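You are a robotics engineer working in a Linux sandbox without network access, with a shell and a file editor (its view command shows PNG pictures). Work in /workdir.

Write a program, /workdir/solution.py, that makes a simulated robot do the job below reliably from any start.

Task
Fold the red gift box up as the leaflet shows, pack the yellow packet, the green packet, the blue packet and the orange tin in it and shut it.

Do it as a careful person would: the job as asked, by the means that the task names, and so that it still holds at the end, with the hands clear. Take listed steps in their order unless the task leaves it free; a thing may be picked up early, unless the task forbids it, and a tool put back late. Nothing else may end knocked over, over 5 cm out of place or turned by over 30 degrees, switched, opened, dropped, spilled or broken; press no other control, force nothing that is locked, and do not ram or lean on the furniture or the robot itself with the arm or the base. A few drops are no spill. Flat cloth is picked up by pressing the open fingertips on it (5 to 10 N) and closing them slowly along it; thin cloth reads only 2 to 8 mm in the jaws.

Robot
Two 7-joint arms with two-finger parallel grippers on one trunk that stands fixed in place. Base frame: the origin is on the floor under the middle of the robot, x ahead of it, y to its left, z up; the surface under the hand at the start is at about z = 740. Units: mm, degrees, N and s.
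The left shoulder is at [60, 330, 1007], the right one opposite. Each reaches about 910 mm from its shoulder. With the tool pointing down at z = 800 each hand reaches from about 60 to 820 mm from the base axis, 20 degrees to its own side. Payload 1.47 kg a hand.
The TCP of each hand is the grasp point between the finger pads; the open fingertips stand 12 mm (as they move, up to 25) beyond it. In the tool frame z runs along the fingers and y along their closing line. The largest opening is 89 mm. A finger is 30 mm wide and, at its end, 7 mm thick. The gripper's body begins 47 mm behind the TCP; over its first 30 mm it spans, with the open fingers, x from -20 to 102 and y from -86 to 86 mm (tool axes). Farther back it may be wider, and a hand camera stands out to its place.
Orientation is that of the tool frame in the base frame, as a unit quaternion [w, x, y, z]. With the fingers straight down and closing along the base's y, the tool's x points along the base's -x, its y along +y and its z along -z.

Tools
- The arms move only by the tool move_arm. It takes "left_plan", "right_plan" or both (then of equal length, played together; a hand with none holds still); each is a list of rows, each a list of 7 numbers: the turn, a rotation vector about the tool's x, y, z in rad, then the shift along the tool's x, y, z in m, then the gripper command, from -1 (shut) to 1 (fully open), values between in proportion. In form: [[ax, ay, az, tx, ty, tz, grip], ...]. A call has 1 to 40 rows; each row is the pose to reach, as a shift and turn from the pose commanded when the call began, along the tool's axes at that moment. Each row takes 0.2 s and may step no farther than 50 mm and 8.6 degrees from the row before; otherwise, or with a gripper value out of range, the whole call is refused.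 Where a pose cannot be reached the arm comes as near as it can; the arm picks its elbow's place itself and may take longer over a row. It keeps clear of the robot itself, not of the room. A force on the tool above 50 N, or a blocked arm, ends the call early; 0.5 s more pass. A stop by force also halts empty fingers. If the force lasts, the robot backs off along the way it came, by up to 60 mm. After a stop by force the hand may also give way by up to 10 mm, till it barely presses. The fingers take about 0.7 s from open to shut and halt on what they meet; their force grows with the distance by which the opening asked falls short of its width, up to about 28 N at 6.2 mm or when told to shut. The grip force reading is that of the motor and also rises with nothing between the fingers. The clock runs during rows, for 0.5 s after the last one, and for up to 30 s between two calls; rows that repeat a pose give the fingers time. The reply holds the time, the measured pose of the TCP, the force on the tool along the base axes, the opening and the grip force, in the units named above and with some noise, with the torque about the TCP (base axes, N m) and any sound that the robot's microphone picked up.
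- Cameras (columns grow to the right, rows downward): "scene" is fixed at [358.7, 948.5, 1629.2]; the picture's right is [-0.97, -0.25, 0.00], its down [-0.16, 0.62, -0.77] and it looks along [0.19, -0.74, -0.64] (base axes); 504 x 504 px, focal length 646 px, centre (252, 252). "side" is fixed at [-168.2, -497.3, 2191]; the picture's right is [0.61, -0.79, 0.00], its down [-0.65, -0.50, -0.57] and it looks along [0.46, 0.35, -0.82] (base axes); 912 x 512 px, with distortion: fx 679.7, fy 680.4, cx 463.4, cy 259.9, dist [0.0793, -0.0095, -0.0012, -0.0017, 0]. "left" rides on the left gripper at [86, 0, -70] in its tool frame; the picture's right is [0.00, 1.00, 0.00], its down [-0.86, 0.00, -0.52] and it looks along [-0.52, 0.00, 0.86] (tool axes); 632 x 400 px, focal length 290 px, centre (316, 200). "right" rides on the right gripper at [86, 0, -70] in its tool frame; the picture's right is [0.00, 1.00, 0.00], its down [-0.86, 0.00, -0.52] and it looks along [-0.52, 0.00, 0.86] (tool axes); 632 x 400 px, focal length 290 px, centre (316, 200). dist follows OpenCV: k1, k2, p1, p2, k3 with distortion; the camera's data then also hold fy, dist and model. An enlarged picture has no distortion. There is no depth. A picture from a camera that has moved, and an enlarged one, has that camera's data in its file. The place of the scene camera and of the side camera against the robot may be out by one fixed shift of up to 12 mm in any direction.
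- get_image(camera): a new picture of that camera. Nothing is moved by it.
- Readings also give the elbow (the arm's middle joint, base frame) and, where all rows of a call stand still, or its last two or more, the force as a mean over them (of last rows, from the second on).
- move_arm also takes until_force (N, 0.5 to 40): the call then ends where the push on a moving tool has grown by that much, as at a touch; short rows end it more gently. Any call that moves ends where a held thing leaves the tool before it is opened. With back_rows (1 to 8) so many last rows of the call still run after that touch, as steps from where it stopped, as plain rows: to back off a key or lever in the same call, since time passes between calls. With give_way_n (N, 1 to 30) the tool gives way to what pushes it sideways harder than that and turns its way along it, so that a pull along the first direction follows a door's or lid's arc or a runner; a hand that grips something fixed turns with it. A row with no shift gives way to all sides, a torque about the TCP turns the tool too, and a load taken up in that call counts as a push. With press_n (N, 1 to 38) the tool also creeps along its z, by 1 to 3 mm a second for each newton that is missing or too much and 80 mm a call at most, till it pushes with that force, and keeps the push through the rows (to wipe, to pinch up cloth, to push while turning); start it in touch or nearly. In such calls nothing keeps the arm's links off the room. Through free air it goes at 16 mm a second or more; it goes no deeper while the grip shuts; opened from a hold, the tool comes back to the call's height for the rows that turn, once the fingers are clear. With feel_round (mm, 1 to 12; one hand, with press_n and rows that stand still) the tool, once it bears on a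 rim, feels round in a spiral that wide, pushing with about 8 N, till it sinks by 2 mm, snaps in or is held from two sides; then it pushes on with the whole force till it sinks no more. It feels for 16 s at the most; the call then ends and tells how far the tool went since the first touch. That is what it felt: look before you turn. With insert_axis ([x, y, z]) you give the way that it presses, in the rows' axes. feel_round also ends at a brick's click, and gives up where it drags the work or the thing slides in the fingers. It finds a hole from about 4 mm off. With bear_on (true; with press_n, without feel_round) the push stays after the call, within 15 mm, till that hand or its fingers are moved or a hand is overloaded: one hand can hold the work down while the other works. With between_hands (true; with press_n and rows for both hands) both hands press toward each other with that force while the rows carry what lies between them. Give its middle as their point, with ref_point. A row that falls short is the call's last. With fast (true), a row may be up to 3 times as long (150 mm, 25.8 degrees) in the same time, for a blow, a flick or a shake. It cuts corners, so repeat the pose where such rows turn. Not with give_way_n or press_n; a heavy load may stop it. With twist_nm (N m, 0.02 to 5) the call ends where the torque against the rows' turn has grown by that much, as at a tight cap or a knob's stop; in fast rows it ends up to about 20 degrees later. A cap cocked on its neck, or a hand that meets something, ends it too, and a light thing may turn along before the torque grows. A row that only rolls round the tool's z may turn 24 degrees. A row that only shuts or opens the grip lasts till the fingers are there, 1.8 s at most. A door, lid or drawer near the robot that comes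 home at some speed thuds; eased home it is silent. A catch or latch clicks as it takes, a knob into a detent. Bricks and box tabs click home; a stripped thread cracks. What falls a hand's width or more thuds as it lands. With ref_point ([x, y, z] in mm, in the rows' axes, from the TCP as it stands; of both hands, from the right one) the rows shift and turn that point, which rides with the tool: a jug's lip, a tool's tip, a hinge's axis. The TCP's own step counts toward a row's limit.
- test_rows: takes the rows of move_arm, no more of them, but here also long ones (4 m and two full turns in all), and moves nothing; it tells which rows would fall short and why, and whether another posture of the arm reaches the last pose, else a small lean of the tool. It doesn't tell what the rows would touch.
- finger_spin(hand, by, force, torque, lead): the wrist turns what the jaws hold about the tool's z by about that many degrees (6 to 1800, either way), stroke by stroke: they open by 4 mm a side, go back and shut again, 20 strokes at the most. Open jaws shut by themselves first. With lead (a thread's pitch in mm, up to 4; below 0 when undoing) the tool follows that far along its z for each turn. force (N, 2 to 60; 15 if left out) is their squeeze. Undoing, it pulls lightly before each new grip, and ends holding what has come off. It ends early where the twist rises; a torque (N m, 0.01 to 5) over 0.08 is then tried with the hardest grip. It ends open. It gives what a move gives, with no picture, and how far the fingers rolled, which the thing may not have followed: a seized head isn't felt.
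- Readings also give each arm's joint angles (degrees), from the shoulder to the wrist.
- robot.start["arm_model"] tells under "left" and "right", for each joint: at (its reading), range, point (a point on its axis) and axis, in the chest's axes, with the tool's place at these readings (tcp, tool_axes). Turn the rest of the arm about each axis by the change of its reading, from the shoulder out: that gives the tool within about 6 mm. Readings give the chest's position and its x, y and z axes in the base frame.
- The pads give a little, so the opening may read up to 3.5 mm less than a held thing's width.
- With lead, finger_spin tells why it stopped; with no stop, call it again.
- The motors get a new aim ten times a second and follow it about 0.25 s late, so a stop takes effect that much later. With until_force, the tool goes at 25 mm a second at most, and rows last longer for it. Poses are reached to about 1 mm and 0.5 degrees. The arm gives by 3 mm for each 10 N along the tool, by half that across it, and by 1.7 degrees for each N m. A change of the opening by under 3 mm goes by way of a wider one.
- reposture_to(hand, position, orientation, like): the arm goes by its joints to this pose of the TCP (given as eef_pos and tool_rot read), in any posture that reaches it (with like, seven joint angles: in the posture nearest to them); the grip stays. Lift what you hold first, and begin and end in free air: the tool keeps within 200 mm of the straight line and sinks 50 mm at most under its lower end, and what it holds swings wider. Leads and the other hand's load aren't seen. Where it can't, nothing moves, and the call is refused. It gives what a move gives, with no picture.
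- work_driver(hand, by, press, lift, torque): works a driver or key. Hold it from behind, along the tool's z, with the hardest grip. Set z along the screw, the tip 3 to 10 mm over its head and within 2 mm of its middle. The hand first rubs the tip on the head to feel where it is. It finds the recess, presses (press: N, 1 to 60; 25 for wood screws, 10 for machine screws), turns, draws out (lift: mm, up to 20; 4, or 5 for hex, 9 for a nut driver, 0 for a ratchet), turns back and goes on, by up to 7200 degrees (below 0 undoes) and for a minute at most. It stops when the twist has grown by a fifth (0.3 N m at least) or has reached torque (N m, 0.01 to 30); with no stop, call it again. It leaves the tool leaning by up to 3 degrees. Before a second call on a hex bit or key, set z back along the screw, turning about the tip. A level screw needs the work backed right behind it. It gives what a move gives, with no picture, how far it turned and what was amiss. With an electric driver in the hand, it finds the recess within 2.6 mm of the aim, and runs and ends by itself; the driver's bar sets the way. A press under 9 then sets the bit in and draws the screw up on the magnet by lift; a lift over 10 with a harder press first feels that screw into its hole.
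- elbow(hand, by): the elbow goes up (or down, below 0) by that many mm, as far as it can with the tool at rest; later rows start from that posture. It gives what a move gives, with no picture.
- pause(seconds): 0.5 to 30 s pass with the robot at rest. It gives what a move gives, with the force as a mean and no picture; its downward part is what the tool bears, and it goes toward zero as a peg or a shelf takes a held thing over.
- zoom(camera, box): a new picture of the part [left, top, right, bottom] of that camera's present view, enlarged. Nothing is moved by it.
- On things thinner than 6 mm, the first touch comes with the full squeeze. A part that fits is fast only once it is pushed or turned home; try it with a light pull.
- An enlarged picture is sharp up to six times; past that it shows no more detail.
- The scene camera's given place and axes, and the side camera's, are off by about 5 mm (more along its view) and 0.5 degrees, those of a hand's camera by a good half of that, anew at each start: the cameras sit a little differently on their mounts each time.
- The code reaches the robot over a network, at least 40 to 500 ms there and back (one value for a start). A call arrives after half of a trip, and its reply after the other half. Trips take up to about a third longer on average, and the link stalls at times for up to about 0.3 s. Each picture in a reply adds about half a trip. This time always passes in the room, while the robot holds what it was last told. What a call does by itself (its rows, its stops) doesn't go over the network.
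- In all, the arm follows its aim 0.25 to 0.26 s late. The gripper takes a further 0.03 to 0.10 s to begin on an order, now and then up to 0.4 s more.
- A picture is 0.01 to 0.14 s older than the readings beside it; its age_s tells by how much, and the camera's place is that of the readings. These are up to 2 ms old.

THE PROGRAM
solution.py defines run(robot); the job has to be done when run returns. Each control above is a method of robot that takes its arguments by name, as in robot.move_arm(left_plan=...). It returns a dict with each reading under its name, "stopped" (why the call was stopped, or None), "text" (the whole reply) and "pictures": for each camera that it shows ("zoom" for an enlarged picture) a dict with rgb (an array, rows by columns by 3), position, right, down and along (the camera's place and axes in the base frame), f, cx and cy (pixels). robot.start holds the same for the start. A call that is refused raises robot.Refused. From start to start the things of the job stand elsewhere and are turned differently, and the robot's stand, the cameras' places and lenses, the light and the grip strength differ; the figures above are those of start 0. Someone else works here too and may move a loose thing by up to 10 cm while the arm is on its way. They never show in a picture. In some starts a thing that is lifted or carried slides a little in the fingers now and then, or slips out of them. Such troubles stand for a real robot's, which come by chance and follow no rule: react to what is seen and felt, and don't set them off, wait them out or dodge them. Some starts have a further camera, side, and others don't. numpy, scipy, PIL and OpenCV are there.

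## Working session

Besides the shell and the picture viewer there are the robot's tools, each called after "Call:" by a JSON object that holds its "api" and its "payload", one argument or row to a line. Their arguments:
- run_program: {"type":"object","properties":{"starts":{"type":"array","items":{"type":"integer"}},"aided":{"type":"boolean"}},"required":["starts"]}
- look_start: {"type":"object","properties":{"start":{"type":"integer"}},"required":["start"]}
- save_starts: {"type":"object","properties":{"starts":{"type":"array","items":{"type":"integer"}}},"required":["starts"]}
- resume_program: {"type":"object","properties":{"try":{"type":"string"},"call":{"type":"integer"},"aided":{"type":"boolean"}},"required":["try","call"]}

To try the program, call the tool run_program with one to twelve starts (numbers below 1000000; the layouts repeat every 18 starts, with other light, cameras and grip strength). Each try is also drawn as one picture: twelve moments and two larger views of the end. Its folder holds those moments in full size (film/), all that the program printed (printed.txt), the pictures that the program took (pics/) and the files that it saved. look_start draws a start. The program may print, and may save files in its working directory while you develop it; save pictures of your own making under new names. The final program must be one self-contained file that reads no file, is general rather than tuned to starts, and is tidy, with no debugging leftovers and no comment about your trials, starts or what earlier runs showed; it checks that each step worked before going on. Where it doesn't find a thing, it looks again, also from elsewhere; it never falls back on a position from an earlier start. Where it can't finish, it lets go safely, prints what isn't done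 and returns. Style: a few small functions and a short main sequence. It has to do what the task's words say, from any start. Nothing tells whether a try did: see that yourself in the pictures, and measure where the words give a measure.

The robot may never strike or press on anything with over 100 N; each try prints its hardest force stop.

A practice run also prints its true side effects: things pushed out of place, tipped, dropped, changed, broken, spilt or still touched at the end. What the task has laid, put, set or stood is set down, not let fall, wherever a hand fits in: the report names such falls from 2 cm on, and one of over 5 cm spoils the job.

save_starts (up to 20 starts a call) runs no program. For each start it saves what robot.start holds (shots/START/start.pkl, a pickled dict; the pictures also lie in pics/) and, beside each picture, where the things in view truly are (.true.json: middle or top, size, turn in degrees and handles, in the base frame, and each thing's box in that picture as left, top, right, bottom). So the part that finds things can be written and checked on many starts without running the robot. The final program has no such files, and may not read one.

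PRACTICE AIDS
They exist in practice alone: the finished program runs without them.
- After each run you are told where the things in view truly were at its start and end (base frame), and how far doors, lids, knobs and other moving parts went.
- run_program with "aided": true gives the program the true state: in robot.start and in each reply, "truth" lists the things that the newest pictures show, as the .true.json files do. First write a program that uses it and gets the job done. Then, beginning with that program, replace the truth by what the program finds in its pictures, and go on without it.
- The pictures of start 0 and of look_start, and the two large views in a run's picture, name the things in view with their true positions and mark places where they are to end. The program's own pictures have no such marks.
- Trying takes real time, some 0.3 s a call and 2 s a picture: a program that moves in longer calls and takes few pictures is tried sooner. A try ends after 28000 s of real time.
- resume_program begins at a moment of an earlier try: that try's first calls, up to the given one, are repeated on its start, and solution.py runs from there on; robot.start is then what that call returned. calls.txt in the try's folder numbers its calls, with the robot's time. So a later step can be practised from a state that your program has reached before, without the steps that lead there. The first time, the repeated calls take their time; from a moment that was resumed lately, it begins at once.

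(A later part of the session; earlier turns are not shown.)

```bash
cd /workdir && cat src/f_pack.py src/g_main.py
```

```text
# ---------------------------------------------------------------- packing

# Places in the box (X, Y, turn) that leave room for the fingers, the wings and the flap.
SLOTS = {"yellow": [(0, 37, 0)], "green": [(-63, 1, 90), (-63, -8, 90)], "blue": [(63, 1, 90), (63, -8, 90)],
         "orange": [(0, -20, 0)]}
CARRY = 72 * EZ
OVER_LID = 165
WRIST = (-125, 50, 50, 215)  # room that the wrist takes when the hand leans away from its shoulder
Grasp = namedtuple("Grasp", "grip turn opening slot")


def title(name):
    return name + (" tin" if name == "orange" else " packet")


def edge_points(faces):
    return np.vstack([np.linspace(a, b, int(np.linalg.norm(b - a) / 4) + 2)
                      for face in faces for a, b in zip(face, np.roll(face, 1, 0))])


def surroundings(rig, name):
    """Points on the box, on the other goods and on whatever else stands near a thing."""
    card = from_base(rig.box, edge_points(box_faces(rig.box, rig.folds)[2::2]))
    others = from_base(rig.box, edge_points([goods_top(rig, other) for other in GOODS if other != name]))
    cells = np.argwhere(rig.table.clutter[::2, ::2]) * 2 * CELL + [MAP_X[0], MAP_Y[0]]
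    cells = cells[np.hypot(*(cells - rig.goods[name][:2]).T) < 220]
    clutter = from_base(rig.box, np.vstack([at_height(cells, TABLE + z) for z in (15, 60, 110, 160)]))
    return card[card[:, 2] > 6], others, clutter


def clearance(way, points, *more):
    """How near the fingers, the knuckles, the body and the camera come to any of the points."""
    x, y, z = way.rot.inv().apply(points - way.tip).T
    half = way.gap / 2
    blocks = ((-15, 15, half + 7, 0), (-15, 15, half + 13.5, 8.5), (-20, 20, half + 22, 43),
              (-27, 27, half + 45, 53), (-57, 110, 55, 85), *more)
    return min(np.max([behind - x, x - before, abs(y) - width, z + height], 0).min(initial=99)
               for behind, before, width, height in blocks)


def strain(rig, way, side=RIGHT):
    """By how much a waypoint, or the way down to it, is beyond an arm's easy reach or its wrist's roll."""
    rot = rig.frame() * way.rot
    wrists = to_base(rig.box, [way.tip, way.tip + CARRY]) - 265 * rot.apply(EZ) - SHOULDER[side]
    x, y, z = rot.inv().apply(wrists).T
    roll = np.degrees(np.arctan2(side * wrists[0, 1], wrists[0, 0])) + yaw_of(side, spin(EZ, 90) * rot) - 180
    return max(np.hypot(np.hypot(x, y) - 76, z).max() - 625, 0) + max(abs(roll) - 150, 0)


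def grips(name):
    """Ways to hold a thing, in its own frame, each with a penalty. Leaning reaches farther."""
    spans = [(0, 50, 0)] if name == "orange" else [
        (yaw, width, shift) for yaw, width, most in ((0, 70, 6), (90, 44, 14)) for shift in (0, -most, most)]
    for (yaw, width, shift), lean, z in product(spans, (0, -12, 12, 22, 33), (2, 7)):
        rot = tool(RIGHT, yaw)
        tip = rot.apply(EX) * (shift + 0.2 * lean) + EZ * (z + 15 * abs(cs(lean)[1]))
        if tip[2] < 11:
            yield Way(tip, rot * spin(EY, lean), width), 0.12 * abs(lean) + 0.25 * abs(shift) + 0.9 * z


def over_goods(rig, name, grip, turn, opening):
    way = carried(rig, grip, rig.box, rig.goods[name] + [0, 0, turn])
    return way._replace(gap=grip.gap + opening)


def in_slot(grip, slot):
    turned = spin(EZ, slot[2])
    return Way(turned.apply(grip.tip) + [*slot[:2], 3], turned * grip.rot, grip.gap + 7)


def plan_grasp(rig, name):
    """The grip that is in reach and keeps clearest of everything, both on the table and in the box."""
    card, others, clutter = surroundings(rig, name)
    turns = range(0, 360, 15 if name == "orange" else 180)

    def merit(way):
        room = min(clearance(way, card), clearance(way, others) + 2)
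        return 3 * min(room, 2) + 0.6 * min(room, 8) - strain(rig, way)

    plans = []
    for grip, penalty in grips(name):
        take, turn, opening = max((merit(way) + 0.15 * min(clearance(way, clutter), 25) + 0.6 * opening, turn, opening)
                                  for turn in turns for opening in (9, 18)
                                  for way in [over_goods(rig, name, grip, turn, opening)])
        put, slot = max((merit(in_slot(grip, slot)) - 2 * i, slot) for i, (x, y, angle) in enumerate(SLOTS[name])
                        for slot in [(x, y, angle + extra) for extra in turns])
        plans.append((take + put - penalty, Grasp(grip, turn, opening, slot)))
    return max(plans, key=lambda plan: plan[0])[1]


def raised(way):
    return way._replace(tip=way.tip + CARRY)


def look_down(rig, x, y):
    """The right hand's view straight down on a place; gives the names of the goods seen."""
    rig.lift(RIGHT, OVER_LID)
    rig.travel(RIGHT, Way((x + 60, y, 175), tool(RIGHT, 90, 24, -0.07 * max(y, 0)), 89))
    return note_goods(rig, [rig.view(RIGHT)])


def check_box(rig):
    rig.lift(RIGHT, OVER_LID)
    look(rig, *LID, sides=[LEFT], aside=250)


def on_table(rig):
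    return to_base(rig.box, [(-103, -70, 0), (103, -70, 0)])[:, 0].min() > rig.table.edge - 8


def draw_back(rig):
    """Slides a box that has been pushed over the table's edge back from it."""
    safe = np.array([rig.table.edge + 92, rig.box[1], -90])
    grip_wall(rig, RIGHT, 38)
    rig.go(RIGHT, carried(rig, rig.told(RIGHT), rig.box, safe), speed=60, turn=20)
    rig.box = safe
    back_out(rig, RIGHT)
    check_box(rig)


def search(rig, name):
    """Measures the box anew, and looks for a thing in it, where it was last seen, and round about."""
    check_box(rig)
    until(lambda: on_table(rig), lambda: draw_back(rig), "the box overhangs the table")
    x, y, _ = from_base(rig.box, [*rig.goods[name][:2], TABLE])
    places = (0, -20), (x, y), (220, 0), (220, 180), (360, 0), (360, 180)
    if not any(name in look_down(rig, *place) for place in places):
        raise Failed(f"the {title(name)} cannot be found")


def plan_pull(rig, name):
    """Which hand puts its shut fingers on a far thing, how it leans, and the free way toward the right arm."""
    around, plans = np.vstack(surroundings(rig, name)), []
    top = from_base(rig.box, [*rig.goods[name][:2], TABLE + GOODS_HEIGHT])
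    toward = {side: spin(EZ, np.degrees(np.arctan2(x, -y)))
              for side in HAND for x, y, _ in [from_base(rig.box, SHOULDER[side]) - top]}
    for side, lean, bend in product(HAND, range(20, 56, 5), range(-60, 61, 20)):
        rot = toward[side] * tool(side, 180) * spin(EY, lean)
        start = Way(top + 15 * rot.apply(EX) - 8 * toward[side].apply(EY), rot, 0)
        pull = (toward[RIGHT] * spin(EZ, bend)).apply(-65 * EY)
        room = min(np.hypot(*(around - top - pull)[:, :2].T).min() - 45, 15,
                   *(clearance(start._replace(tip=start.tip + t * pull), around, WRIST) for t in (0, 1)))
        plans.append((room - 2 * strain(rig, start, side) - 0.1 * (lean + abs(bend)), side, start, pull))
    merit, *plan = max(plans, key=lambda plan: plan[0])
    if merit < -50:
        raise Failed(f"the {title(name)} is out of reach")
    return plan


def fetch(rig, name):
    """Slides a thing that the right hand cannot grip where it lies nearer to it."""
    side, start, pull = plan_pull(rig, name)
    rig.lift(RIGHT, OVER_LID)
    park(rig, -side, aside=250)
    rig.travel(side, start._replace(tip=start.tip + 140 * EZ))
    rig.go(side, Way(start.tip + 15 * EZ))
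    if rig.go(side, Way(start.tip - 10 * EZ), until_force=3):
        rig.go(side, Way(rig.told(side).tip - 3 * EZ), Way(rig.told(side).tip - 3 * EZ + pull), speed=40)
    rig.lift(side, OVER_LID)
    search(rig, name)


def pick_up(rig, name):
    """Hovers over a thing until it is seen where it was expected, and takes it. Gives the grasp, or None."""
    hidden = False
    for _ in range(5):
        grasp, expected = plan_grasp(rig, name), rig.goods[name]
        planned = over_goods(rig, name, *grasp[:3])
        if strain(rig, planned) > 15:
            fetch(rig, name)
            continue
        rig.lift(RIGHT, OVER_LID)
        rig.travel(RIGHT, planned._replace(tip=planned.tip + 150 * EZ))
        rig.go(RIGHT, raised(planned))
        if name not in note_goods(rig, [rig.view(RIGHT)]) and not hidden:
            search(rig, name)
            hidden = np.linalg.norm(rig.goods[name][:2] - expected[:2]) < 6
            continue
        hidden = False
        way = min((over_goods(rig, name, grasp.grip, grasp.turn + flip, grasp.opening) for flip in (0, 180)),
                  key=lambda way: (way.rot.inv() * planned.rot).magnitude())
        if np.linalg.norm(way.tip - planned.tip) > 6 or (way.rot.inv() * planned.rot).magnitude() > 0.15:
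            continue
        rig.go(RIGHT, way._replace(tip=way.tip + 26 * EZ))
        if not rig.go(RIGHT, way, until_force=4):
            rig.go(RIGHT, Way(gap=grasp.grip.gap), speed=30)
            rig.go(RIGHT, Way(gap=grasp.grip.gap - 12), STAY)
            if holds(rig, grasp):
                return grasp
            rig.go(RIGHT, way)
        rig.go(RIGHT, raised(way))
    return None


def holds(rig, grasp):
    return abs(rig.gap(RIGHT) - grasp.grip.gap + 1) < 5


def carry(rig, *ways):
    """Moves the right hand with its load, rolling the wrist the way that it can go."""
    here, path = rig.told(RIGHT), []
    for way in ways:
        roll = yaw_of(RIGHT, way.rot) - yaw_of(RIGHT, here.rot)
        if abs(roll) > 120:
            path += [Way(here.tip + t * (way.tip - here.tip), spin(EZ, -roll * t) * here.rot) for t in (1 / 3, 2 / 3)]
        here = way
        path.append(Way(way.tip, way.rot))
    return not rig.go(RIGHT, *path, speed=110, carrying=True)


def set_down(rig, way):
    """Lowers the load till it touches, and lets go unless that is too high; tells whether it did."""
    rig.go(RIGHT, Way(way.tip - 5 * EZ), until_force=2.5, carrying=True)
    done = rig.at(RIGHT).tip[2] < way.tip[2] + 20
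    if done:
        rig.go(RIGHT, Way(rig.at(RIGHT).tip, gap=way.gap), STAY)
    rig.go(RIGHT, Way(way.tip + CARRY), speed=80)
    return done


def way_round(origin, goal):
    """Waypoints from where a thing lay, out from under the lid and round it, to beside the tray."""
    x, y, _ = origin.tip
    out = origin._replace(tip=origin.tip + max(BESIDE - x, 0) * (y > 69) * EX)
    beside = goal._replace(tip=np.array([np.clip(out.tip[0], 0, BESIDE), 0, goal.tip[2]]))
    return [way._replace(tip=way.tip + 24 * EZ) for way in (origin, out)] + [raised(out), raised(beside)]


def put_in(rig, name):
    """Takes a thing round the lid and sets it into its place, or back where it was if something is in the way.
    Tells whether it was set down in the box."""
    grasp, done = pick_up(rig, name), False
    if grasp:
        before, origin, goal = rig.box, rig.told(RIGHT), in_slot(grasp.grip, grasp.slot)
        path = way_round(origin, goal)
        if carry(rig, *path) and holds(rig, grasp):
            look(rig, sides=[LEFT], aside=250)
            done = on_table(rig) and carry(rig, raised(goal)) and holds(rig, grasp) and set_down(rig, goal)
            if not done and holds(rig, grasp):
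                carry(rig, *[carried(rig, way, rig.box, before) for way in path[::-1]])
        below = Way([*rig.told(RIGHT).tip[:2], origin.tip[2]], gap=grasp.grip.gap + 10)
        if not done and holds(rig, grasp) and not set_down(rig, below):
            raise Failed(f"there is no room to set the {title(name)} down")
    search(rig, name)
    return done


def packed(rig, name):
    """Whether a thing lies in the box, clear of where the wings and the flap go."""
    x, y, _ = from_base(rig.box, goods_top(rig, name)).T
    return abs(x).max() < 91.5 and -54 < y.min() and y.max() < 67


def pack(rig):
    """Whatever slips on the way is picked up again and set down, even if it fell into the box."""
    note_goods(rig, rig.views)
    park(rig, LEFT, aside=250)
    for name in GOODS:
        for _ in range(6):
            if put_in(rig, name) and packed(rig, name):
                break
    for name in GOODS:
        until(lambda: packed(rig, name), lambda: put_in(rig, name), f"the {title(name)} is not in the box", 2)
    let_go(rig, *LID)


# ---------------------------------------------------------------- the job

def shut(rig):
    def again():
        if rig.folds["flap"] < 65:
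            fold_flap(rig)
        shut_lid(rig)

    until(lambda: rig.folds["back"] + rig.folds["lid"] > 175, again, "the lid does not stay shut")


def hands_off(rig):
    """Sets down whatever is carried and takes both hands away."""
    for side in HAND:
        if rig.gap(side) > max(rig.opening[side] + 5, 35):
            rig.go(side, Way([*rig.told(side).tip[:2], 3]), until_force=3)
        back_out(rig, side, min(rig.gap(side) + 35, 89), 70)
    for side in HAND:
        park(rig, side)


def run(robot):
    rig = Rig(robot)
    steps = [("lay the blank straight", lambda rig: square_blank(rig, survey(rig))), ("fold the tray", fold_tray),
             ("fold the back wall and the lid", fold_lid), ("pack the goods", pack), ("shut the box", shut)]
    for i, (_, step) in enumerate(steps):
        try:
            step(rig)
        except (Failed, robot.Refused) as trouble:
            print(f"Stopped: {trouble}. Not done: {', '.join(what for what, _ in steps[i:])}.")
            return hands_off(rig)
```

Call:
{"api": "run_program", "payload": {
  "starts": [217,237,256,275,299,323,330,350,370,391,410,430]
}}

```text
start 217: the program ran to its end; ended at 818 s after 386 calls; force stops 0; side effects: none; picture: runs/083_start217/film.png
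truly, at the start (base frame, mm): red gift box middle [545.0, 239.0, 741.0], turned -79.0 degrees; yellow packet middle [440.0, 5.0, 749.0], turned -23.0 degrees; red gift box inside top [547.0, 239.0, 743.0], turned -79.0 degrees; green packet middle [526.0, 14.0, 749.0], turned -80.0 degrees; blue packet middle [667.0, -24.0, 749.0], turned -27.0 degrees; orange tin middle [799.0, 19.0, 749.0], turned -82.0 degrees; red gift box left side middle [521.0, 362.0, 741.0], turned to 0.0 degrees (shut 90.0, open 0.0); red gift box left front ear middle [428.0, 343.0, 741.0], turned to -0.0 degrees (shut 90.0, open 0.0); red gift box front wall middle [453.0, 220.0, 741.0], turned to -0.0 degrees (shut 90.0, open 0.0); red gift box left back ear middle [612.0, 380.0, 741.0], turned to 0.0 degrees (shut 90.0, open 0.0); red gift box wall top middle [426.0, 215.0, 741.0], turned to -0.0 degrees (shut 90.0, open 0.0); red gift box back wall middle [637.0, 257.0, 741.0], turned to -0.0 degrees (shut 90.0, open 0.0); red gift box inner wall middle [399.0, 209.0, 741.0], turned to -0.0 degrees (shut 90.0, open 0.0); spreader disc middle [464.0, -130.0, 748.0], turned 90.0 degrees; red tea plaque middle [434.0, -240.0, 766.0], turned -90.0 degrees; red gift box left lid wing middle [704.0, 388.0, 741.0], turned to 0.0 degrees (shut 90.0, open 0.0)
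truly, at the end (base frame, mm): red gift box middle [453.0, 216.0, 741.0], turned -88.0 degrees; yellow packet middle [490.0, 218.0, 752.0], turned -88.0 degrees; red gift box inside top [454.0, 216.0, 743.0], turned -88.0 degrees; green packet middle [451.0, 281.0, 752.0], turned -180.0 degrees; blue packet middle [456.0, 152.0, 752.0], turned 2.0 degrees; orange tin middle [432.0, 215.0, 752.0], turned 59.0 degrees; red gift box left lid wing middle [454.0, 314.0, 772.0], turned to 89.3 degrees (shut 90.0, open 0.0); red gift box right lid wing middle [459.0, 121.0, 772.0], turned to 93.1 degrees (shut 90.0, open 0.0); red gift box left side middle [450.0, 318.0, 766.0], turned to 89.5 degrees (shut 90.0, open 0.0); red gift box right side middle [455.0, 115.0, 766.0], turned to 89.5 degrees (shut 90.0, open 0.0); red gift box left back ear middle [516.0, 292.0, 766.0], turned to 89.4 degrees (shut 90.0, open 0.0); red gift box left front ear middle [385.0, 287.0, 766.0], turned to 89.6 degrees (shut 90.0, open 0.0); red gift box right front ear middle [389.0, 142.0, 766.0], turned to 89.6 degrees (shut 90.0, open 0.0); red gift box right back ear middle [521.0, 144.0, 766.0], turned to 89.4 degrees (shut 90.0, open 0.0); red gift box lid middle [460.0, 217.0, 790.0], turned to 92.6 degrees (shut 90.0, open 0.0); red gift box wall top middle [387.0, 215.0, 790.0], turned to 90.9 degrees (shut 90.0, open 0.0)
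truly, parts that move: red gift box left side turns from 90 (shut) to 0 (open) degrees: 0 at the start, 0 to 135.7 on the way, 89.5 at the end; red gift box left front ear turns from 90 (shut) to 0 (open) degrees: -0 at the start, -2.6 to 146.7 on the way, 89.6 at the end; red gift box front wall turns from 90 (shut) to 0 (open) degrees: -0 at the start, -0.1 to 90.6 on the way, 89.4 at the end; red gift box left back ear turns from 90 (shut) to 0 (open) degrees: 0 at the start, -2.6 to 151.2 on the way, 89.4 at the end; red gift box wall top turns from 90 (shut) to 0 (open) degrees: -0 at the start, -0 to 97.7 on the way, 90.9 at the end; red gift box back wall turns from 90 (shut) to 0 (open) degrees: -0 at the start, -1.4 to 70.6 on the way, 11.2 at the end; red gift box inner wall turns from 90 (shut) to 0 (open) degrees: -0 at the start, -0 to 109.1 on the way, 88.3 at the end; red gift box left lid wing turns from 90 (shut) to 0 (open) degrees: 0 at the start, 0 to 153.2 on the way, 89.3 at the end

start 237: the program ran to its end; ended at 854 s after 388 calls; force stops 0; side effects: none; picture: runs/083_start237/film.png
truly, at the start (base frame, mm): red gift box middle [555.0, 78.0, 741.0], turned -87.0 degrees; yellow packet middle [477.0, -179.0, 749.0], turned 141.0 degrees; red gift box inside top [556.0, 79.0, 743.0], turned -87.0 degrees; green packet middle [658.0, -131.0, 749.0], turned -136.0 degrees; blue packet middle [372.0, -101.0, 749.0], turned -69.0 degrees; orange tin middle [794.0, -156.0, 749.0], turned 172.0 degrees; herb basket middle [519.0, -275.0, 767.0], turned 90.0 degrees; red tea plaque middle [384.0, -390.0, 766.0], turned -90.0 degrees; spreader disc middle [414.0, -280.0, 748.0], turned 90.0 degrees; red gift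 box left front ear middle [453.0, 199.0, 741.0], turned to -0.0 degrees (shut 90.0, open 0.0); riser stem middle [634.0, -285.0, 822.0], turned 90.0 degrees; red gift box wall top middle [433.0, 72.0, 741.0], turned to -0.0 degrees (shut 90.0, open 0.0); red gift box front wall middle [461.0, 73.0, 741.0], turned to -0.0 degrees (shut 90.0, open 0.0); red gift box inner wall middle [406.0, 71.0, 741.0], turned to -0.0 degrees (shut 90.0, open 0.0); brass gourd urn middle [536.0, -481.0, 814.0], turned -90.0 degrees; red gift box left side middle [548.0, 204.0, 741.0], turned to 0.0 degrees (shut 90.0, open 0.0)
truly, at the end (base frame, mm): red gift box middle [412.0, 112.0, 741.0], turned -89.0 degrees; yellow packet middle [450.0, 113.0, 752.0], turned -89.0 degrees; red gift box inside top [413.0, 112.0, 743.0], turned -89.0 degrees; green packet middle [412.0, 174.0, 752.0], turned -179.0 degrees; blue packet middle [414.0, 48.0, 752.0], turned 2.0 degrees; orange tin middle [394.0, 110.0, 752.0], turned -36.0 degrees; red gift box left lid wing middle [414.0, 208.0, 772.0], turned to 91.1 degrees (shut 90.0, open 0.0); red gift box right lid wing middle [417.0, 16.0, 772.0], turned to 93.8 degrees (shut 90.0, open 0.0); red gift box left side middle [410.0, 213.0, 766.0], turned to 89.5 degrees (shut 90.0, open 0.0); red gift box right side middle [413.0, 10.0, 766.0], turned to 89.5 degrees (shut 90.0, open 0.0); red gift box left front ear middle [345.0, 183.0, 766.0], turned to 89.6 degrees (shut 90.0, open 0.0); red gift box left back ear middle [477.0, 187.0, 766.0], turned to 89.4 degrees (shut 90.0, open 0.0); red gift box right front ear middle [347.0, 38.0, 766.0], turned to 89.6 degrees (shut 90.0, open 0.0); red gift box right back ear middle [479.0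, 38.0, 766.0], turned to 89.4 degrees (shut 90.0, open 0.0); red gift box lid middle [419.0, 112.0, 790.0], turned to 92.6 degrees (shut 90.0, open 0.0); red gift box wall top middle [346.0, 111.0, 790.0], turned to 90.8 degrees (shut 90.0, open 0.0)
truly, parts that move: red gift box left front ear turns from 90 (shut) to 0 (open) degrees: -0 at the start, -1.3 to 147.8 on the way, 89.6 at the end; red gift box wall top turns from 90 (shut) to 0 (open) degrees: -0 at the start, -0.1 to 97.6 on the way, 90.8 at the end; red gift box front wall turns from 90 (shut) to 0 (open) degrees: -0 at the start, -0.2 to 90.5 on the way, 89.4 at the end; red gift box inner wall turns from 90 (shut) to 0 (open) degrees: -0 at the start, -0 to 108.7 on the way, 88.4 at the end; red gift box left side turns from 90 (shut) to 0 (open) degrees: 0 at the start, 0 to 134.9 on the way, 89.5 at the end; red gift box right front ear turns from 90 (shut) to 0 (open) degrees: -0 at the start, -0.6 to 145.8 on the way, 89.6 at the end; red gift box right side turns from 90 (shut) to 0 (open) degrees: 0 at the start, 0 to 134.5 on the way, 89.5 at the end; red gift box left back ear turns from 90 (shut) to 0 (open) degrees: 0 at the start, -1.3 to 153.8 on the way, 89.4 at the end

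start 256: the program ran to its end; ended at 963 s after 396 calls; force stops 0; side effects: none; picture: runs/083_start256/film.png
truly, at the start (base frame, mm): red gift box middle [481.0, 223.0, 741.0], turned -85.0 degrees; yellow packet middle [459.0, -12.0, 749.0], turned 104.0 degrees; red gift box inside top [483.0, 223.0, 743.0], turned -85.0 degrees; green packet middle [567.0, -30.0, 749.0], turned -92.0 degrees; blue packet middle [657.0, -52.0, 749.0], turned -76.0 degrees; orange tin middle [755.0, 28.0, 749.0], turned -158.0 degrees; spreader disc middle [464.0, -130.0, 748.0], turned 90.0 degrees; herb basket middle [569.0, -125.0, 767.0], turned 90.0 degrees; red tea plaque middle [434.0, -240.0, 766.0], turned -90.0 degrees; red gift box front wall middle [388.0, 215.0, 741.0], turned to -0.0 degrees (shut 90.0, open 0.0); red gift box wall top middle [360.0, 213.0, 741.0], turned to -0.0 degrees (shut 90.0, open 0.0); riser stem middle [684.0, -135.0, 822.0], turned 90.0 degrees; red gift box inner wall middle [333.0, 211.0, 741.0], turned to -0.0 degrees (shut 90.0, open 0.0); red gift box right front ear middle [397.0, 90.0, 741.0], turned to -0.0 degrees (shut 90.0, open 0.0); red gift box right side middle [492.0, 97.0, 741.0], turned to 0.0 degrees (shut 90.0, open 0.0); red gift box left front ear middle [377.0, 341.0, 741.0], turned to -0.0 degrees (shut 90.0, open 0.0)
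truly, at the end (base frame, mm): red gift box middle [450.0, 224.0, 741.0], turned -90.0 degrees; yellow packet middle [491.0, 225.0, 752.0], turned -92.0 degrees; red gift box inside top [452.0, 224.0, 743.0], turned -90.0 degrees; green packet middle [450.0, 285.0, 752.0], turned 0.0 degrees; blue packet middle [451.0, 161.0, 752.0], turned 0.0 degrees; orange tin middle [432.0, 224.0, 752.0], turned -38.0 degrees; red gift box left lid wing middle [455.0, 320.0, 772.0], turned to 91.1 degrees (shut 90.0, open 0.0); red gift box right lid wing middle [454.0, 127.0, 772.0], turned to 92.3 degrees (shut 90.0, open 0.0); red gift box left side middle [451.0, 325.0, 766.0], turned to 89.5 degrees (shut 90.0, open 0.0); red gift box right side middle [450.0, 122.0, 766.0], turned to 89.5 degrees (shut 90.0, open 0.0); red gift box left back ear middle [517.0, 297.0, 766.0], turned to 89.4 degrees (shut 90.0, open 0.0); red gift box left front ear middle [385.0, 296.0, 766.0], turned to 89.6 degrees (shut 90.0, open 0.0); red gift box right front ear middle [384.0, 152.0, 766.0], turned to 89.6 degrees (shut 90.0, open 0.0); red gift box right back ear middle [516.0, 149.0, 766.0], turned to 89.4 degrees (shut 90.0, open 0.0); red gift box lid middle [457.0, 224.0, 791.0], turned to 92.4 degrees (shut 90.0, open 0.0); red gift box wall top middle [384.0, 224.0, 790.0], turned to 91.1 degrees (shut 90.0, open 0.0)
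truly, parts that move: red gift box front wall turns from 90 (shut) to 0 (open) degrees: -0 at the start, -0.1 to 90.6 on the way, 89.4 at the end; red gift box wall top turns from 90 (shut) to 0 (open) degrees: -0 at the start, -0.1 to 98.2 on the way, 91.1 at the end; red gift box inner wall turns from 90 (shut) to 0 (open) degrees: -0 at the start, -0 to 109.1 on the way, 88 at the end; red gift box right front ear turns from 90 (shut) to 0 (open) degrees: -0 at the start, -1.7 to 145.8 on the way, 89.6 at the end; red gift box right side turns from 90 (shut) to 0 (open) degrees: 0 at the start, 0 to 135.2 on the way, 89.5 at the end; red gift box left front ear turns from 90 (shut) to 0 (open) degrees: -0 at the start, -5.5 to 146.8 on the way, 89.6 at the end; red gift box left side turns from 90 (shut) to 0 (open) degrees: 0 at the start, 0 to 137.2 on the way, 89.5 at the end; red gift box back wall turns from 90 (shut) to 0 (open) degrees: -0 at the start, -1.5 to 71.3 on the way, 11.7 at the end

start 275: the program ran to its end; ended at 886 s after 407 calls; force stops 0; side effects: none; picture: runs/083_start275/film.png
truly, at the start (base frame, mm): red gift box middle [522.0, 22.0, 741.0], turned -71.0 degrees; yellow packet middle [602.0, -251.0, 749.0], turned -153.0 degrees; red gift box inside top [524.0, 22.0, 743.0], turned -71.0 degrees; green packet middle [444.0, -214.0, 749.0], turned 119.0 degrees; blue packet middle [797.0, -242.0, 749.0], turned 29.0 degrees; orange tin middle [741.0, -157.0, 749.0], turned 169.0 degrees; herb basket middle [519.0, -325.0, 767.0], turned 90.0 degrees; red tea plaque middle [384.0, -440.0, 766.0], turned -90.0 degrees; spreader disc middle [414.0, -330.0, 748.0], turned 90.0 degrees; riser stem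 middle [634.0, -335.0, 822.0], turned 90.0 degrees; brass gourd urn middle [536.0, -531.0, 814.0], turned -90.0 degrees; red gift box left side middle [482.0, 141.0, 741.0], turned to 0.0 degrees (shut 90.0, open 0.0); red gift box left front ear middle [392.0, 111.0, 741.0], turned to -0.0 degrees (shut 90.0, open 0.0); red gift box left back ear middle [570.0, 171.0, 741.0], turned to 0.0 degrees (shut 90.0, open 0.0); red gift box front wall middle [433.0, -8.0, 741.0], turned to -0.0 degrees (shut 90.0, open 0.0); red gift box wall top middle [407.0, -17.0, 741.0], turned to -0.0 degrees (shut 90.0, open 0.0)
truly, at the end (base frame, mm): red gift box middle [420.0, 103.0, 741.0], turned -89.0 degrees; yellow packet middle [457.0, 102.0, 752.0], turned 92.0 degrees; red gift box inside top [421.0, 103.0, 743.0], turned -89.0 degrees; green packet middle [420.0, 169.0, 752.0], turned 179.0 degrees; blue packet middle [424.0, 42.0, 752.0], turned 1.0 degrees; orange tin middle [401.0, 106.0, 752.0], turned 48.0 degrees; red gift box left lid wing middle [422.0, 200.0, 772.0], turned to 91.1 degrees (shut 90.0, open 0.0); red gift box right lid wing middle [426.0, 8.0, 772.0], turned to 95.9 degrees (shut 90.0, open 0.0); red gift box left side middle [417.0, 204.0, 766.0], turned to 89.5 degrees (shut 90.0, open 0.0); red gift box right side middle [422.0, 1.0, 766.0], turned to 89.5 degrees (shut 90.0, open 0.0); red gift box left back ear middle [484.0, 179.0, 766.0], turned to 89.4 degrees (shut 90.0, open 0.0); red gift box right back ear middle [487.0, 30.0, 766.0], turned to 89.4 degrees (shut 90.0, open 0.0); red gift box left front ear middle [352.0, 174.0, 766.0], turned to 89.6 degrees (shut 90.0, open 0.0); red gift box right front ear middle [356.0,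 29.0, 766.0], turned to 89.6 degrees (shut 90.0, open 0.0); red gift box lid middle [427.0, 103.0, 790.0], turned to 92.6 degrees (shut 90.0, open 0.0); red gift box wall top middle [354.0, 101.0, 791.0], turned to 89.1 degrees (shut 90.0, open 0.0)
truly, parts that move: red gift box left side turns from 90 (shut) to 0 (open) degrees: 0 at the start, 0 to 136 on the way, 89.5 at the end; red gift box left front ear turns from 90 (shut) to 0 (open) degrees: -0 at the start, -3 to 145.6 on the way, 89.6 at the end; red gift box left back ear turns from 90 (shut) to 0 (open) degrees: 0 at the start, -3 to 154.1 on the way, 89.4 at the end; red gift box front wall turns from 90 (shut) to 0 (open) degrees: -0 at the start, -0.1 to 90.7 on the way, 89.4 at the end; red gift box wall top turns from 90 (shut) to 0 (open) degrees: -0 at the start, -0.1 to 92.6 on the way, 89.1 at the end; red gift box right front ear turns from 90 (shut) to 0 (open) degrees: -0 at the start, -2.1 to 145.1 on the way, 89.6 at the end; red gift box inner wall turns from 90 (shut) to 0 (open) degrees: -0 at the start, -0 to 122.8 on the way, 90 at the end; red gift box right side turns from 90 (shut) to 0 (open) degrees: 0 at the start, 0 to 135.4 on the way, 89.5 at the end

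start 299: the program ran to its end; ended at 792 s after 382 calls; force stops 0; side effects: none; picture: runs/083_start299/film.png
truly, at the start (base frame, mm): red gift box middle [473.0, 168.0, 741.0], turned -91.0 degrees; yellow packet middle [389.0, -37.0, 749.0], turned -171.0 degrees; red gift box inside top [474.0, 168.0, 743.0], turned -91.0 degrees; green packet middle [493.0, -89.0, 749.0], turned 149.0 degrees; blue packet middle [750.0, -68.0, 749.0], turned -174.0 degrees; orange tin middle [603.0, -146.0, 749.0], turned -67.0 degrees; red gift box front wall middle [379.0, 169.0, 741.0], turned to -0.0 degrees (shut 90.0, open 0.0); red gift box wall top middle [351.0, 170.0, 741.0], turned to -0.0 degrees (shut 90.0, open 0.0); red gift box left front ear middle [380.0, 295.0, 741.0], turned to -0.0 degrees (shut 90.0, open 0.0); red gift box inner wall middle [324.0, 170.0, 741.0], turned to -0.0 degrees (shut 90.0, open 0.0); red gift box left side middle [475.0, 294.0, 741.0], turned to 0.0 degrees (shut 90.0, open 0.0); herb basket middle [469.0, -225.0, 767.0], turned 90.0 degrees; spreader disc middle [364.0, -230.0, 748.0], turned 90.0 degrees; red gift box back wall middle [566.0, 166.0, 741.0], turned to -0.0 degrees (shut 90.0, open 0.0); red gift box right front ear middle [376.0, 43.0, 741.0], turned to -0.0 degrees (shut 90.0, open 0.0); red gift box right side middle [471.0, 41.0, 741.0], turned to 0.0 degrees (shut 90.0, open 0.0)
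truly, at the end (base frame, mm): red gift box middle [418.0, 142.0, 741.0], turned -89.0 degrees; yellow packet middle [453.0, 143.0, 752.0], turned 92.0 degrees; red gift box inside top [420.0, 142.0, 743.0], turned -89.0 degrees; green packet middle [420.0, 208.0, 752.0], turned -179.0 degrees; blue packet middle [422.0, 79.0, 752.0], turned 1.0 degrees; orange tin middle [402.0, 142.0, 752.0], turned -107.0 degrees; red gift box left lid wing middle [421.0, 239.0, 772.0], turned to 90.8 degrees (shut 90.0, open 0.0); red gift box right lid wing middle [424.0, 45.0, 772.0], turned to 90.6 degrees (shut 90.0, open 0.0); red gift box left side middle [417.0, 244.0, 766.0], turned to 89.5 degrees (shut 90.0, open 0.0); red gift box right side middle [420.0, 40.0, 766.0], turned to 89.5 degrees (shut 90.0, open 0.0); red gift box left back ear middle [483.0, 217.0, 766.0], turned to 89.4 degrees (shut 90.0, open 0.0); red gift box left front ear middle [351.0, 214.0, 766.0], turned to 89.6 degrees (shut 90.0, open 0.0); red gift box right back ear middle [485.0, 69.0, 766.0], turned to 89.4 degrees (shut 90.0, open 0.0); red gift box right front ear middle [354.0, 69.0, 766.0], turned to 89.6 degrees (shut 90.0, open 0.0); red gift box lid middle [425.0, 142.0, 790.0], turned to 92.7 degrees (shut 90.0, open 0.0); red gift box wall top middle [352.0, 141.0, 791.0], turned to 89.3 degrees (shut 90.0, open 0.0)
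truly, parts that move: red gift box front wall turns from 90 (shut) to 0 (open) degrees: -0 at the start, -0.2 to 90.8 on the way, 89.4 at the end; red gift box wall top turns from 90 (shut) to 0 (open) degrees: -0 at the start, -0 to 93.6 on the way, 89.3 at the end; red gift box left front ear turns from 90 (shut) to 0 (open) degrees: -0 at the start, -6.6 to 147.1 on the way, 89.6 at the end; red gift box inner wall turns from 90 (shut) to 0 (open) degrees: -0 at the start, -0 to 122.9 on the way, 89.9 at the end; red gift box left side turns from 90 (shut) to 0 (open) degrees: 0 at the start, 0 to 137.7 on the way, 89.5 at the end; red gift box back wall turns from 90 (shut) to 0 (open) degrees: -0 at the start, -1.5 to 70.6 on the way, 13.9 at the end; red gift box right front ear turns from 90 (shut) to 0 (open) degrees: -0 at the start, -4.2 to 147.3 on the way, 89.6 at the end; red gift box right side turns from 90 (shut) to 0 (open) degrees: 0 at the start, 0 to 136.6 on the way, 89.5 at the end

start 323: the program ran to its end; ended at 1013 s after 439 calls; force stops 0; side effects: none; picture: runs/083_start323/film.png
truly, at the start (base frame, mm): red gift box middle [489.0, 142.0, 741.0], turned 28.0 degrees; yellow packet middle [603.0, -162.0, 749.0], turned -1.0 degrees; red gift box inside top [489.0, 143.0, 743.0], turned 28.0 degrees; green packet middle [494.0, -134.0, 749.0], turned -122.0 degrees; blue packet middle [739.0, -23.0, 749.0], turned 71.0 degrees; orange tin middle [700.0, -130.0, 749.0], turned 161.0 degrees; riser stem middle [634.0, -285.0, 822.0], turned 90.0 degrees; herb basket middle [519.0, -275.0, 767.0], turned 90.0 degrees; spreader disc middle [414.0, -280.0, 748.0], turned 90.0 degrees; red gift box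 back wall middle [445.0, 224.0, 741.0], turned to -0.0 degrees (shut 90.0, open 0.0); red gift box left back ear middle [334.0, 164.0, 741.0], turned to 0.0 degrees (shut 90.0, open 0.0); red gift box left side middle [378.0, 82.0, 741.0], turned to 0.0 degrees (shut 90.0, open 0.0); red gift box inner wall middle [560.0, 11.0, 741.0], turned to -0.0 degrees (shut 90.0, open 0.0); brass gourd urn middle [536.0, -481.0, 814.0], turned -90.0 degrees; red gift box lid middle [403.0, 302.0, 741.0], turned to -0.0 degrees (shut 90.0, open 0.0); red tea plaque middle [384.0, -390.0, 766.0], turned -90.0 degrees
truly, at the end (base frame, mm): red gift box middle [413.0, 120.0, 741.0], turned -90.0 degrees; yellow packet middle [449.0, 121.0, 752.0], turned -90.0 degrees; red gift box inside top [414.0, 120.0, 743.0], turned -90.0 degrees; green packet middle [415.0, 183.0, 752.0], turned -180.0 degrees; blue packet middle [413.0, 57.0, 752.0], turned 0.0 degrees; orange tin middle [393.0, 121.0, 752.0], turned -165.0 degrees; red gift box left lid wing middle [417.0, 216.0, 772.0], turned to 93.4 degrees (shut 90.0, open 0.0); red gift box right lid wing middle [417.0, 24.0, 772.0], turned to 93.7 degrees (shut 90.0, open 0.0); red gift box left side middle [413.0, 222.0, 766.0], turned to 89.5 degrees (shut 90.0, open 0.0); red gift box right side middle [413.0, 18.0, 766.0], turned to 89.5 degrees (shut 90.0, open 0.0); red gift box left back ear middle [479.0, 194.0, 766.0], turned to 89.4 degrees (shut 90.0, open 0.0); red gift box left front ear middle [347.0, 192.0, 766.0], turned to 89.6 degrees (shut 90.0, open 0.0); red gift box right front ear middle [347.0, 47.0, 766.0], turned to 89.6 degrees (shut 90.0, open 0.0); red gift box right back ear middle [479.0, 46.0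, 766.0], turned to 89.4 degrees (shut 90.0, open 0.0); red gift box lid middle [420.0, 120.0, 791.0], turned to 92.4 degrees (shut 90.0, open 0.0); red gift box wall top middle [347.0, 120.0, 791.0], turned to 88.8 degrees (shut 90.0, open 0.0)
truly, parts that move: red gift box back wall turns from 90 (shut) to 0 (open) degrees: -0 at the start, -1.6 to 68.1 on the way, 14.9 at the end; red gift box left back ear turns from 90 (shut) to 0 (open) degrees: 0 at the start, -3.2 to 150.6 on the way, 89.4 at the end; red gift box left side turns from 90 (shut) to 0 (open) degrees: 0 at the start, 0 to 136 on the way, 89.5 at the end; red gift box inner wall turns from 90 (shut) to 0 (open) degrees: -0 at the start, -0 to 122.6 on the way, 90.4 at the end; red gift box lid turns from 90 (shut) to 0 (open) degrees: -0 at the start, -0.5 to 92.6 on the way, 92.4 at the end; red gift box left lid wing turns from 90 (shut) to 0 (open) degrees: 0 at the start, -0.1 to 159.7 on the way, 93.4 at the end; red gift box lid flap turns from 90 (shut) to 0 (open) degrees: 0 at the start, 0 to 134.3 on the way, 87.2 at the end; red gift box left front ear turns from 90 (shut) to 0 (open) degrees: -0 at the start, -3.2 to 148.1 on the way, 89.6 at the end

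start 330: the program ran to its end; ended at 918 s after 400 calls; force stops 0; side effects: none; picture: runs/083_start330/film.png
truly, at the start (base frame, mm): red gift box middle [467.0, 225.0, 741.0], turned -85.0 degrees; yellow packet middle [383.0, -18.0, 749.0], turned 157.0 degrees; red gift box inside top [468.0, 226.0, 743.0], turned -85.0 degrees; green packet middle [509.0, 8.0, 749.0], turned 54.0 degrees; blue packet middle [634.0, 36.0, 749.0], turned -66.0 degrees; orange tin middle [734.0, 31.0, 749.0], turned -49.0 degrees; herb basket middle [519.0, -125.0, 767.0], turned 90.0 degrees; spreader disc middle [414.0, -130.0, 748.0], turned 90.0 degrees; red tea plaque middle [384.0, -240.0, 766.0], turned -90.0 degrees; riser stem middle [634.0, -135.0, 822.0], turned 90.0 degrees; red gift box front wall middle [373.0, 217.0, 741.0], turned to -0.0 degrees (shut 90.0, open 0.0); red gift box wall top middle [346.0, 215.0, 741.0], turned to -0.0 degrees (shut 90.0, open 0.0); red gift box inner wall middle [318.0, 212.0, 741.0], turned to -0.0 degrees (shut 90.0, open 0.0); red gift box left front ear middle [361.0, 343.0, 741.0], turned to -0.0 degrees (shut 90.0, open 0.0); brass gourd urn middle [536.0, -331.0, 814.0], turned -90.0 degrees; red gift box left side middle [456.0, 351.0, 741.0], turned to 0.0 degrees (shut 90.0, open 0.0)
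truly, at the end (base frame, mm): red gift box middle [410.0, 232.0, 741.0], turned -90.0 degrees; yellow packet middle [444.0, 231.0, 752.0], turned -90.0 degrees; red gift box inside top [411.0, 232.0, 743.0], turned -90.0 degrees; green packet middle [408.0, 296.0, 752.0], turned -179.0 degrees; blue packet middle [409.0, 167.0, 752.0], turned 1.0 degrees; orange tin middle [390.0, 232.0, 752.0], turned 77.0 degrees; red gift box left lid wing middle [414.0, 329.0, 772.0], turned to 89.3 degrees (shut 90.0, open 0.0); red gift box right lid wing middle [414.0, 135.0, 772.0], turned to 91.5 degrees (shut 90.0, open 0.0); red gift box left side middle [409.0, 333.0, 766.0], turned to 89.5 degrees (shut 90.0, open 0.0); red gift box right side middle [410.0, 130.0, 766.0], turned to 89.5 degrees (shut 90.0, open 0.0); red gift box left front ear middle [344.0, 304.0, 766.0], turned to 89.6 degrees (shut 90.0, open 0.0); red gift box left back ear middle [475.0, 306.0, 766.0], turned to 89.4 degrees (shut 90.0, open 0.0); red gift box right front ear middle [344.0, 159.0, 766.0], turned to 89.6 degrees (shut 90.0, open 0.0); red gift box right back ear middle [476.0, 158.0, 766.0], turned to 89.4 degrees (shut 90.0, open 0.0); red gift box lid middle [417.0, 232.0, 790.0], turned to 92.6 degrees (shut 90.0, open 0.0); red gift box wall top middle [344.0, 231.0, 791.0], turned to 89.4 degrees (shut 90.0, open 0.0)
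truly, parts that move: red gift box front wall turns from 90 (shut) to 0 (open) degrees: -0 at the start, -0.1 to 90.8 on the way, 89.4 at the end; red gift box wall top turns from 90 (shut) to 0 (open) degrees: -0 at the start, -0 to 93.1 on the way, 89.4 at the end; red gift box inner wall turns from 90 (shut) to 0 (open) degrees: -0 at the start, -0 to 122.6 on the way, 89.8 at the end; red gift box left front ear turns from 90 (shut) to 0 (open) degrees: -0 at the start, -2.4 to 146.6 on the way, 89.6 at the end; red gift box left side turns from 90 (shut) to 0 (open) degrees: 0 at the start, 0 to 135.6 on the way, 89.5 at the end; red gift box back wall turns from 90 (shut) to 0 (open) degrees: -0 at the start, -1.4 to 69.9 on the way, 11.7 at the end; red gift box left back ear turns from 90 (shut) to 0 (open) degrees: 0 at the start, -2.4 to 153.2 on the way, 89.4 at the end; red gift box lid turns from 90 (shut) to 0 (open) degrees: -0 at the start, -0.4 to 92.6 on the way, 92.6 at the end

start 350: the program ran to its end; ended at 952 s after 386 calls; force stops 0; side effects: none; picture: runs/083_start350/film.png
truly, at the start (base frame, mm): red gift box middle [462.0, 118.0, 741.0], turned -96.0 degrees; yellow packet middle [314.0, -86.0, 749.0], turned 163.0 degrees; red gift box inside top [464.0, 118.0, 743.0], turned -96.0 degrees; green packet middle [419.0, -70.0, 749.0], turned -40.0 degrees; blue packet middle [511.0, -208.0, 749.0], turned 35.0 degrees; orange tin middle [646.0, -178.0, 749.0], turned -159.0 degrees; herb basket middle [419.0, -275.0, 767.0], turned 90.0 degrees; riser stem middle [534.0, -285.0, 822.0], turned 90.0 degrees; red gift box front wall middle [369.0, 129.0, 741.0], turned to -0.0 degrees (shut 90.0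, open 0.0); red gift box wall top middle [341.0, 132.0, 741.0], turned to -0.0 degrees (shut 90.0, open 0.0); red gift box back wall middle [556.0, 108.0, 741.0], turned to -0.0 degrees (shut 90.0, open 0.0); red gift box right side middle [449.0, -7.0, 741.0], turned to 0.0 degrees (shut 90.0, open 0.0); spreader disc middle [314.0, -280.0, 748.0], turned 90.0 degrees; red gift box left side middle [476.0, 244.0, 741.0], turned to 0.0 degrees (shut 90.0, open 0.0); red gift box inner wall middle [314.0, 135.0, 741.0], turned to -0.0 degrees (shut 90.0, open 0.0); red gift box right front ear middle [354.0, 4.0, 741.0], turned to -0.0 degrees (shut 90.0, open 0.0)
truly, at the end (base frame, mm): red gift box middle [409.0, 121.0, 741.0], turned -89.0 degrees; yellow packet middle [445.0, 120.0, 752.0], turned 91.0 degrees; red gift box inside top [410.0, 121.0, 743.0], turned -89.0 degrees; green packet middle [410.0, 187.0, 752.0], turned 1.0 degrees; blue packet middle [410.0, 60.0, 752.0], turned 1.0 degrees; orange tin middle [391.0, 122.0, 752.0], turned 111.0 degrees; red gift box left lid wing middle [412.0, 218.0, 772.0], turned to 91.7 degrees (shut 90.0, open 0.0); red gift box right lid wing middle [414.0, 25.0, 772.0], turned to 92.2 degrees (shut 90.0, open 0.0); red gift box left side middle [408.0, 223.0, 766.0], turned to 89.5 degrees (shut 90.0, open 0.0); red gift box right side middle [410.0, 20.0, 766.0], turned to 89.5 degrees (shut 90.0, open 0.0); red gift box left back ear middle [474.0, 196.0, 766.0], turned to 89.4 degrees (shut 90.0, open 0.0); red gift box right front ear middle [344.0, 48.0, 766.0], turned to 89.6 degrees (shut 90.0, open 0.0); red gift box left front ear middle [342.0, 193.0, 766.0], turned to 89.6 degrees (shut 90.0, open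 0.0); red gift box right back ear middle [476.0, 48.0, 766.0], turned to 89.4 degrees (shut 90.0, open 0.0); red gift box lid middle [416.0, 121.0, 791.0], turned to 92.4 degrees (shut 90.0, open 0.0); red gift box wall top middle [343.0, 121.0, 791.0], turned to 89.6 degrees (shut 90.0, open 0.0)
truly, parts that move: red gift box front wall turns from 90 (shut) to 0 (open) degrees: -0 at the start, -0.1 to 90.7 on the way, 89.4 at the end; red gift box wall top turns from 90 (shut) to 0 (open) degrees: -0 at the start, -0.1 to 93 on the way, 89.6 at the end; red gift box back wall turns from 90 (shut) to 0 (open) degrees: -0 at the start, -1.6 to 71 on the way, 13.5 at the end; red gift box right side turns from 90 (shut) to 0 (open) degrees: 0 at the start, 0 to 135 on the way, 89.5 at the end; red gift box left side turns from 90 (shut) to 0 (open) degrees: 0 at the start, 0 to 136 on the way, 89.5 at the end; red gift box inner wall turns from 90 (shut) to 0 (open) degrees: -0 at the start, -0 to 123.6 on the way, 89.6 at the end; red gift box right front ear turns from 90 (shut) to 0 (open) degrees: -0 at the start, -1.4 to 147.2 on the way, 89.6 at the end; red gift box left front ear turns from 90 (shut) to 0 (open) degrees: -0 at the start, -3.1 to 146.9 on the way, 89.6 at the end

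start 370: the program ran to its end; ended at 834 s after 396 calls; force stops 0; side effects: none; picture: runs/083_start370/film.png
truly, at the start (base frame, mm): red gift box middle [512.0, 142.0, 741.0], turned -69.0 degrees; yellow packet middle [373.0, -112.0, 749.0], turned -93.0 degrees; red gift box inside top [513.0, 142.0, 743.0], turned -69.0 degrees; green packet middle [457.0, -109.0, 749.0], turned -110.0 degrees; blue packet middle [558.0, -121.0, 749.0], turned 125.0 degrees; orange tin middle [770.0, -76.0, 749.0], turned -127.0 degrees; riser stem middle [584.0, -235.0, 822.0], turned 90.0 degrees; red gift box back wall middle [599.0, 176.0, 741.0], turned to -0.0 degrees (shut 90.0, open 0.0); herb basket middle [469.0, -225.0, 767.0], turned 90.0 degrees; red gift box lid middle [682.0, 207.0, 741.0], turned to -0.0 degrees (shut 90.0, open 0.0); red gift box left back ear middle [554.0, 293.0, 741.0], turned to 0.0 degrees (shut 90.0, open 0.0); red gift box left lid wing middle [643.0, 316.0, 741.0], turned to 0.0 degrees (shut 90.0, open 0.0); brass gourd urn middle [486.0, -431.0, 814.0], turned -90.0 degrees; red gift box left side middle [467.0, 260.0, 741.0], turned to 0.0 degrees (shut 90.0, open 0.0); red gift box lid flap middle [760.0, 237.0, 741.0], turned to 0.0 degrees (shut 90.0, open 0.0); red gift box right back ear middle [644.0, 58.0, 741.0], turned to 0.0 degrees (shut 90.0, open 0.0)
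truly, at the end (base frame, mm): red gift box middle [418.0, 129.0, 741.0], turned -89.0 degrees; yellow packet middle [456.0, 129.0, 752.0], turned 91.0 degrees; red gift box inside top [419.0, 129.0, 743.0], turned -89.0 degrees; green packet middle [419.0, 189.0, 752.0], turned 1.0 degrees; blue packet middle [422.0, 64.0, 752.0], turned -179.0 degrees; orange tin middle [399.0, 127.0, 752.0], turned 23.0 degrees; red gift box left lid wing middle [420.0, 226.0, 772.0], turned to 90.3 degrees (shut 90.0, open 0.0); red gift box right lid wing middle [424.0, 33.0, 772.0], turned to 93.1 degrees (shut 90.0, open 0.0); red gift box left side middle [416.0, 231.0, 766.0], turned to 89.5 degrees (shut 90.0, open 0.0); red gift box right side middle [420.0, 27.0, 766.0], turned to 89.5 degrees (shut 90.0, open 0.0); red gift box left back ear middle [482.0, 205.0, 766.0], turned to 89.4 degrees (shut 90.0, open 0.0); red gift box left front ear middle [350.0, 200.0, 766.0], turned to 89.6 degrees (shut 90.0, open 0.0); red gift box right back ear middle [485.0, 56.0, 766.0], turned to 89.4 degrees (shut 90.0, open 0.0); red gift box right front ear middle [353.0, 55.0, 766.0], turned to 89.6 degrees (shut 90.0, open 0.0); red gift box lid middle [425.0, 129.0, 791.0], turned to 92.4 degrees (shut 90.0, open 0.0); red gift box wall top middle [352.0, 128.0, 791.0], turned to 88.9 degrees (shut 90.0, open 0.0)
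truly, parts that move: red gift box back wall turns from 90 (shut) to 0 (open) degrees: -0 at the start, -1.6 to 71.4 on the way, 14.8 at the end; red gift box lid turns from 90 (shut) to 0 (open) degrees: -0 at the start, -0.5 to 92.6 on the way, 92.4 at the end; red gift box left back ear turns from 90 (shut) to 0 (open) degrees: 0 at the start, -2.5 to 149.7 on the way, 89.4 at the end; red gift box left lid wing turns from 90 (shut) to 0 (open) degrees: 0 at the start, -0.1 to 155.2 on the way, 90.3 at the end; red gift box left side turns from 90 (shut) to 0 (open) degrees: 0 at the start, 0 to 135.7 on the way, 89.5 at the end; red gift box lid flap turns from 90 (shut) to 0 (open) degrees: 0 at the start, 0 to 134.9 on the way, 87.2 at the end; red gift box right back ear turns from 90 (shut) to 0 (open) degrees: 0 at the start, -1.7 to 153.5 on the way, 89.4 at the end; red gift box left front ear turns from 90 (shut) to 0 (open) degrees: -0 at the start, -2.5 to 146.9 on the way, 89.6 at the end

start 391: the program ran to its end; ended at 861 s after 396 calls; force stops 0; side effects: none; picture: runs/083_start391/film.png
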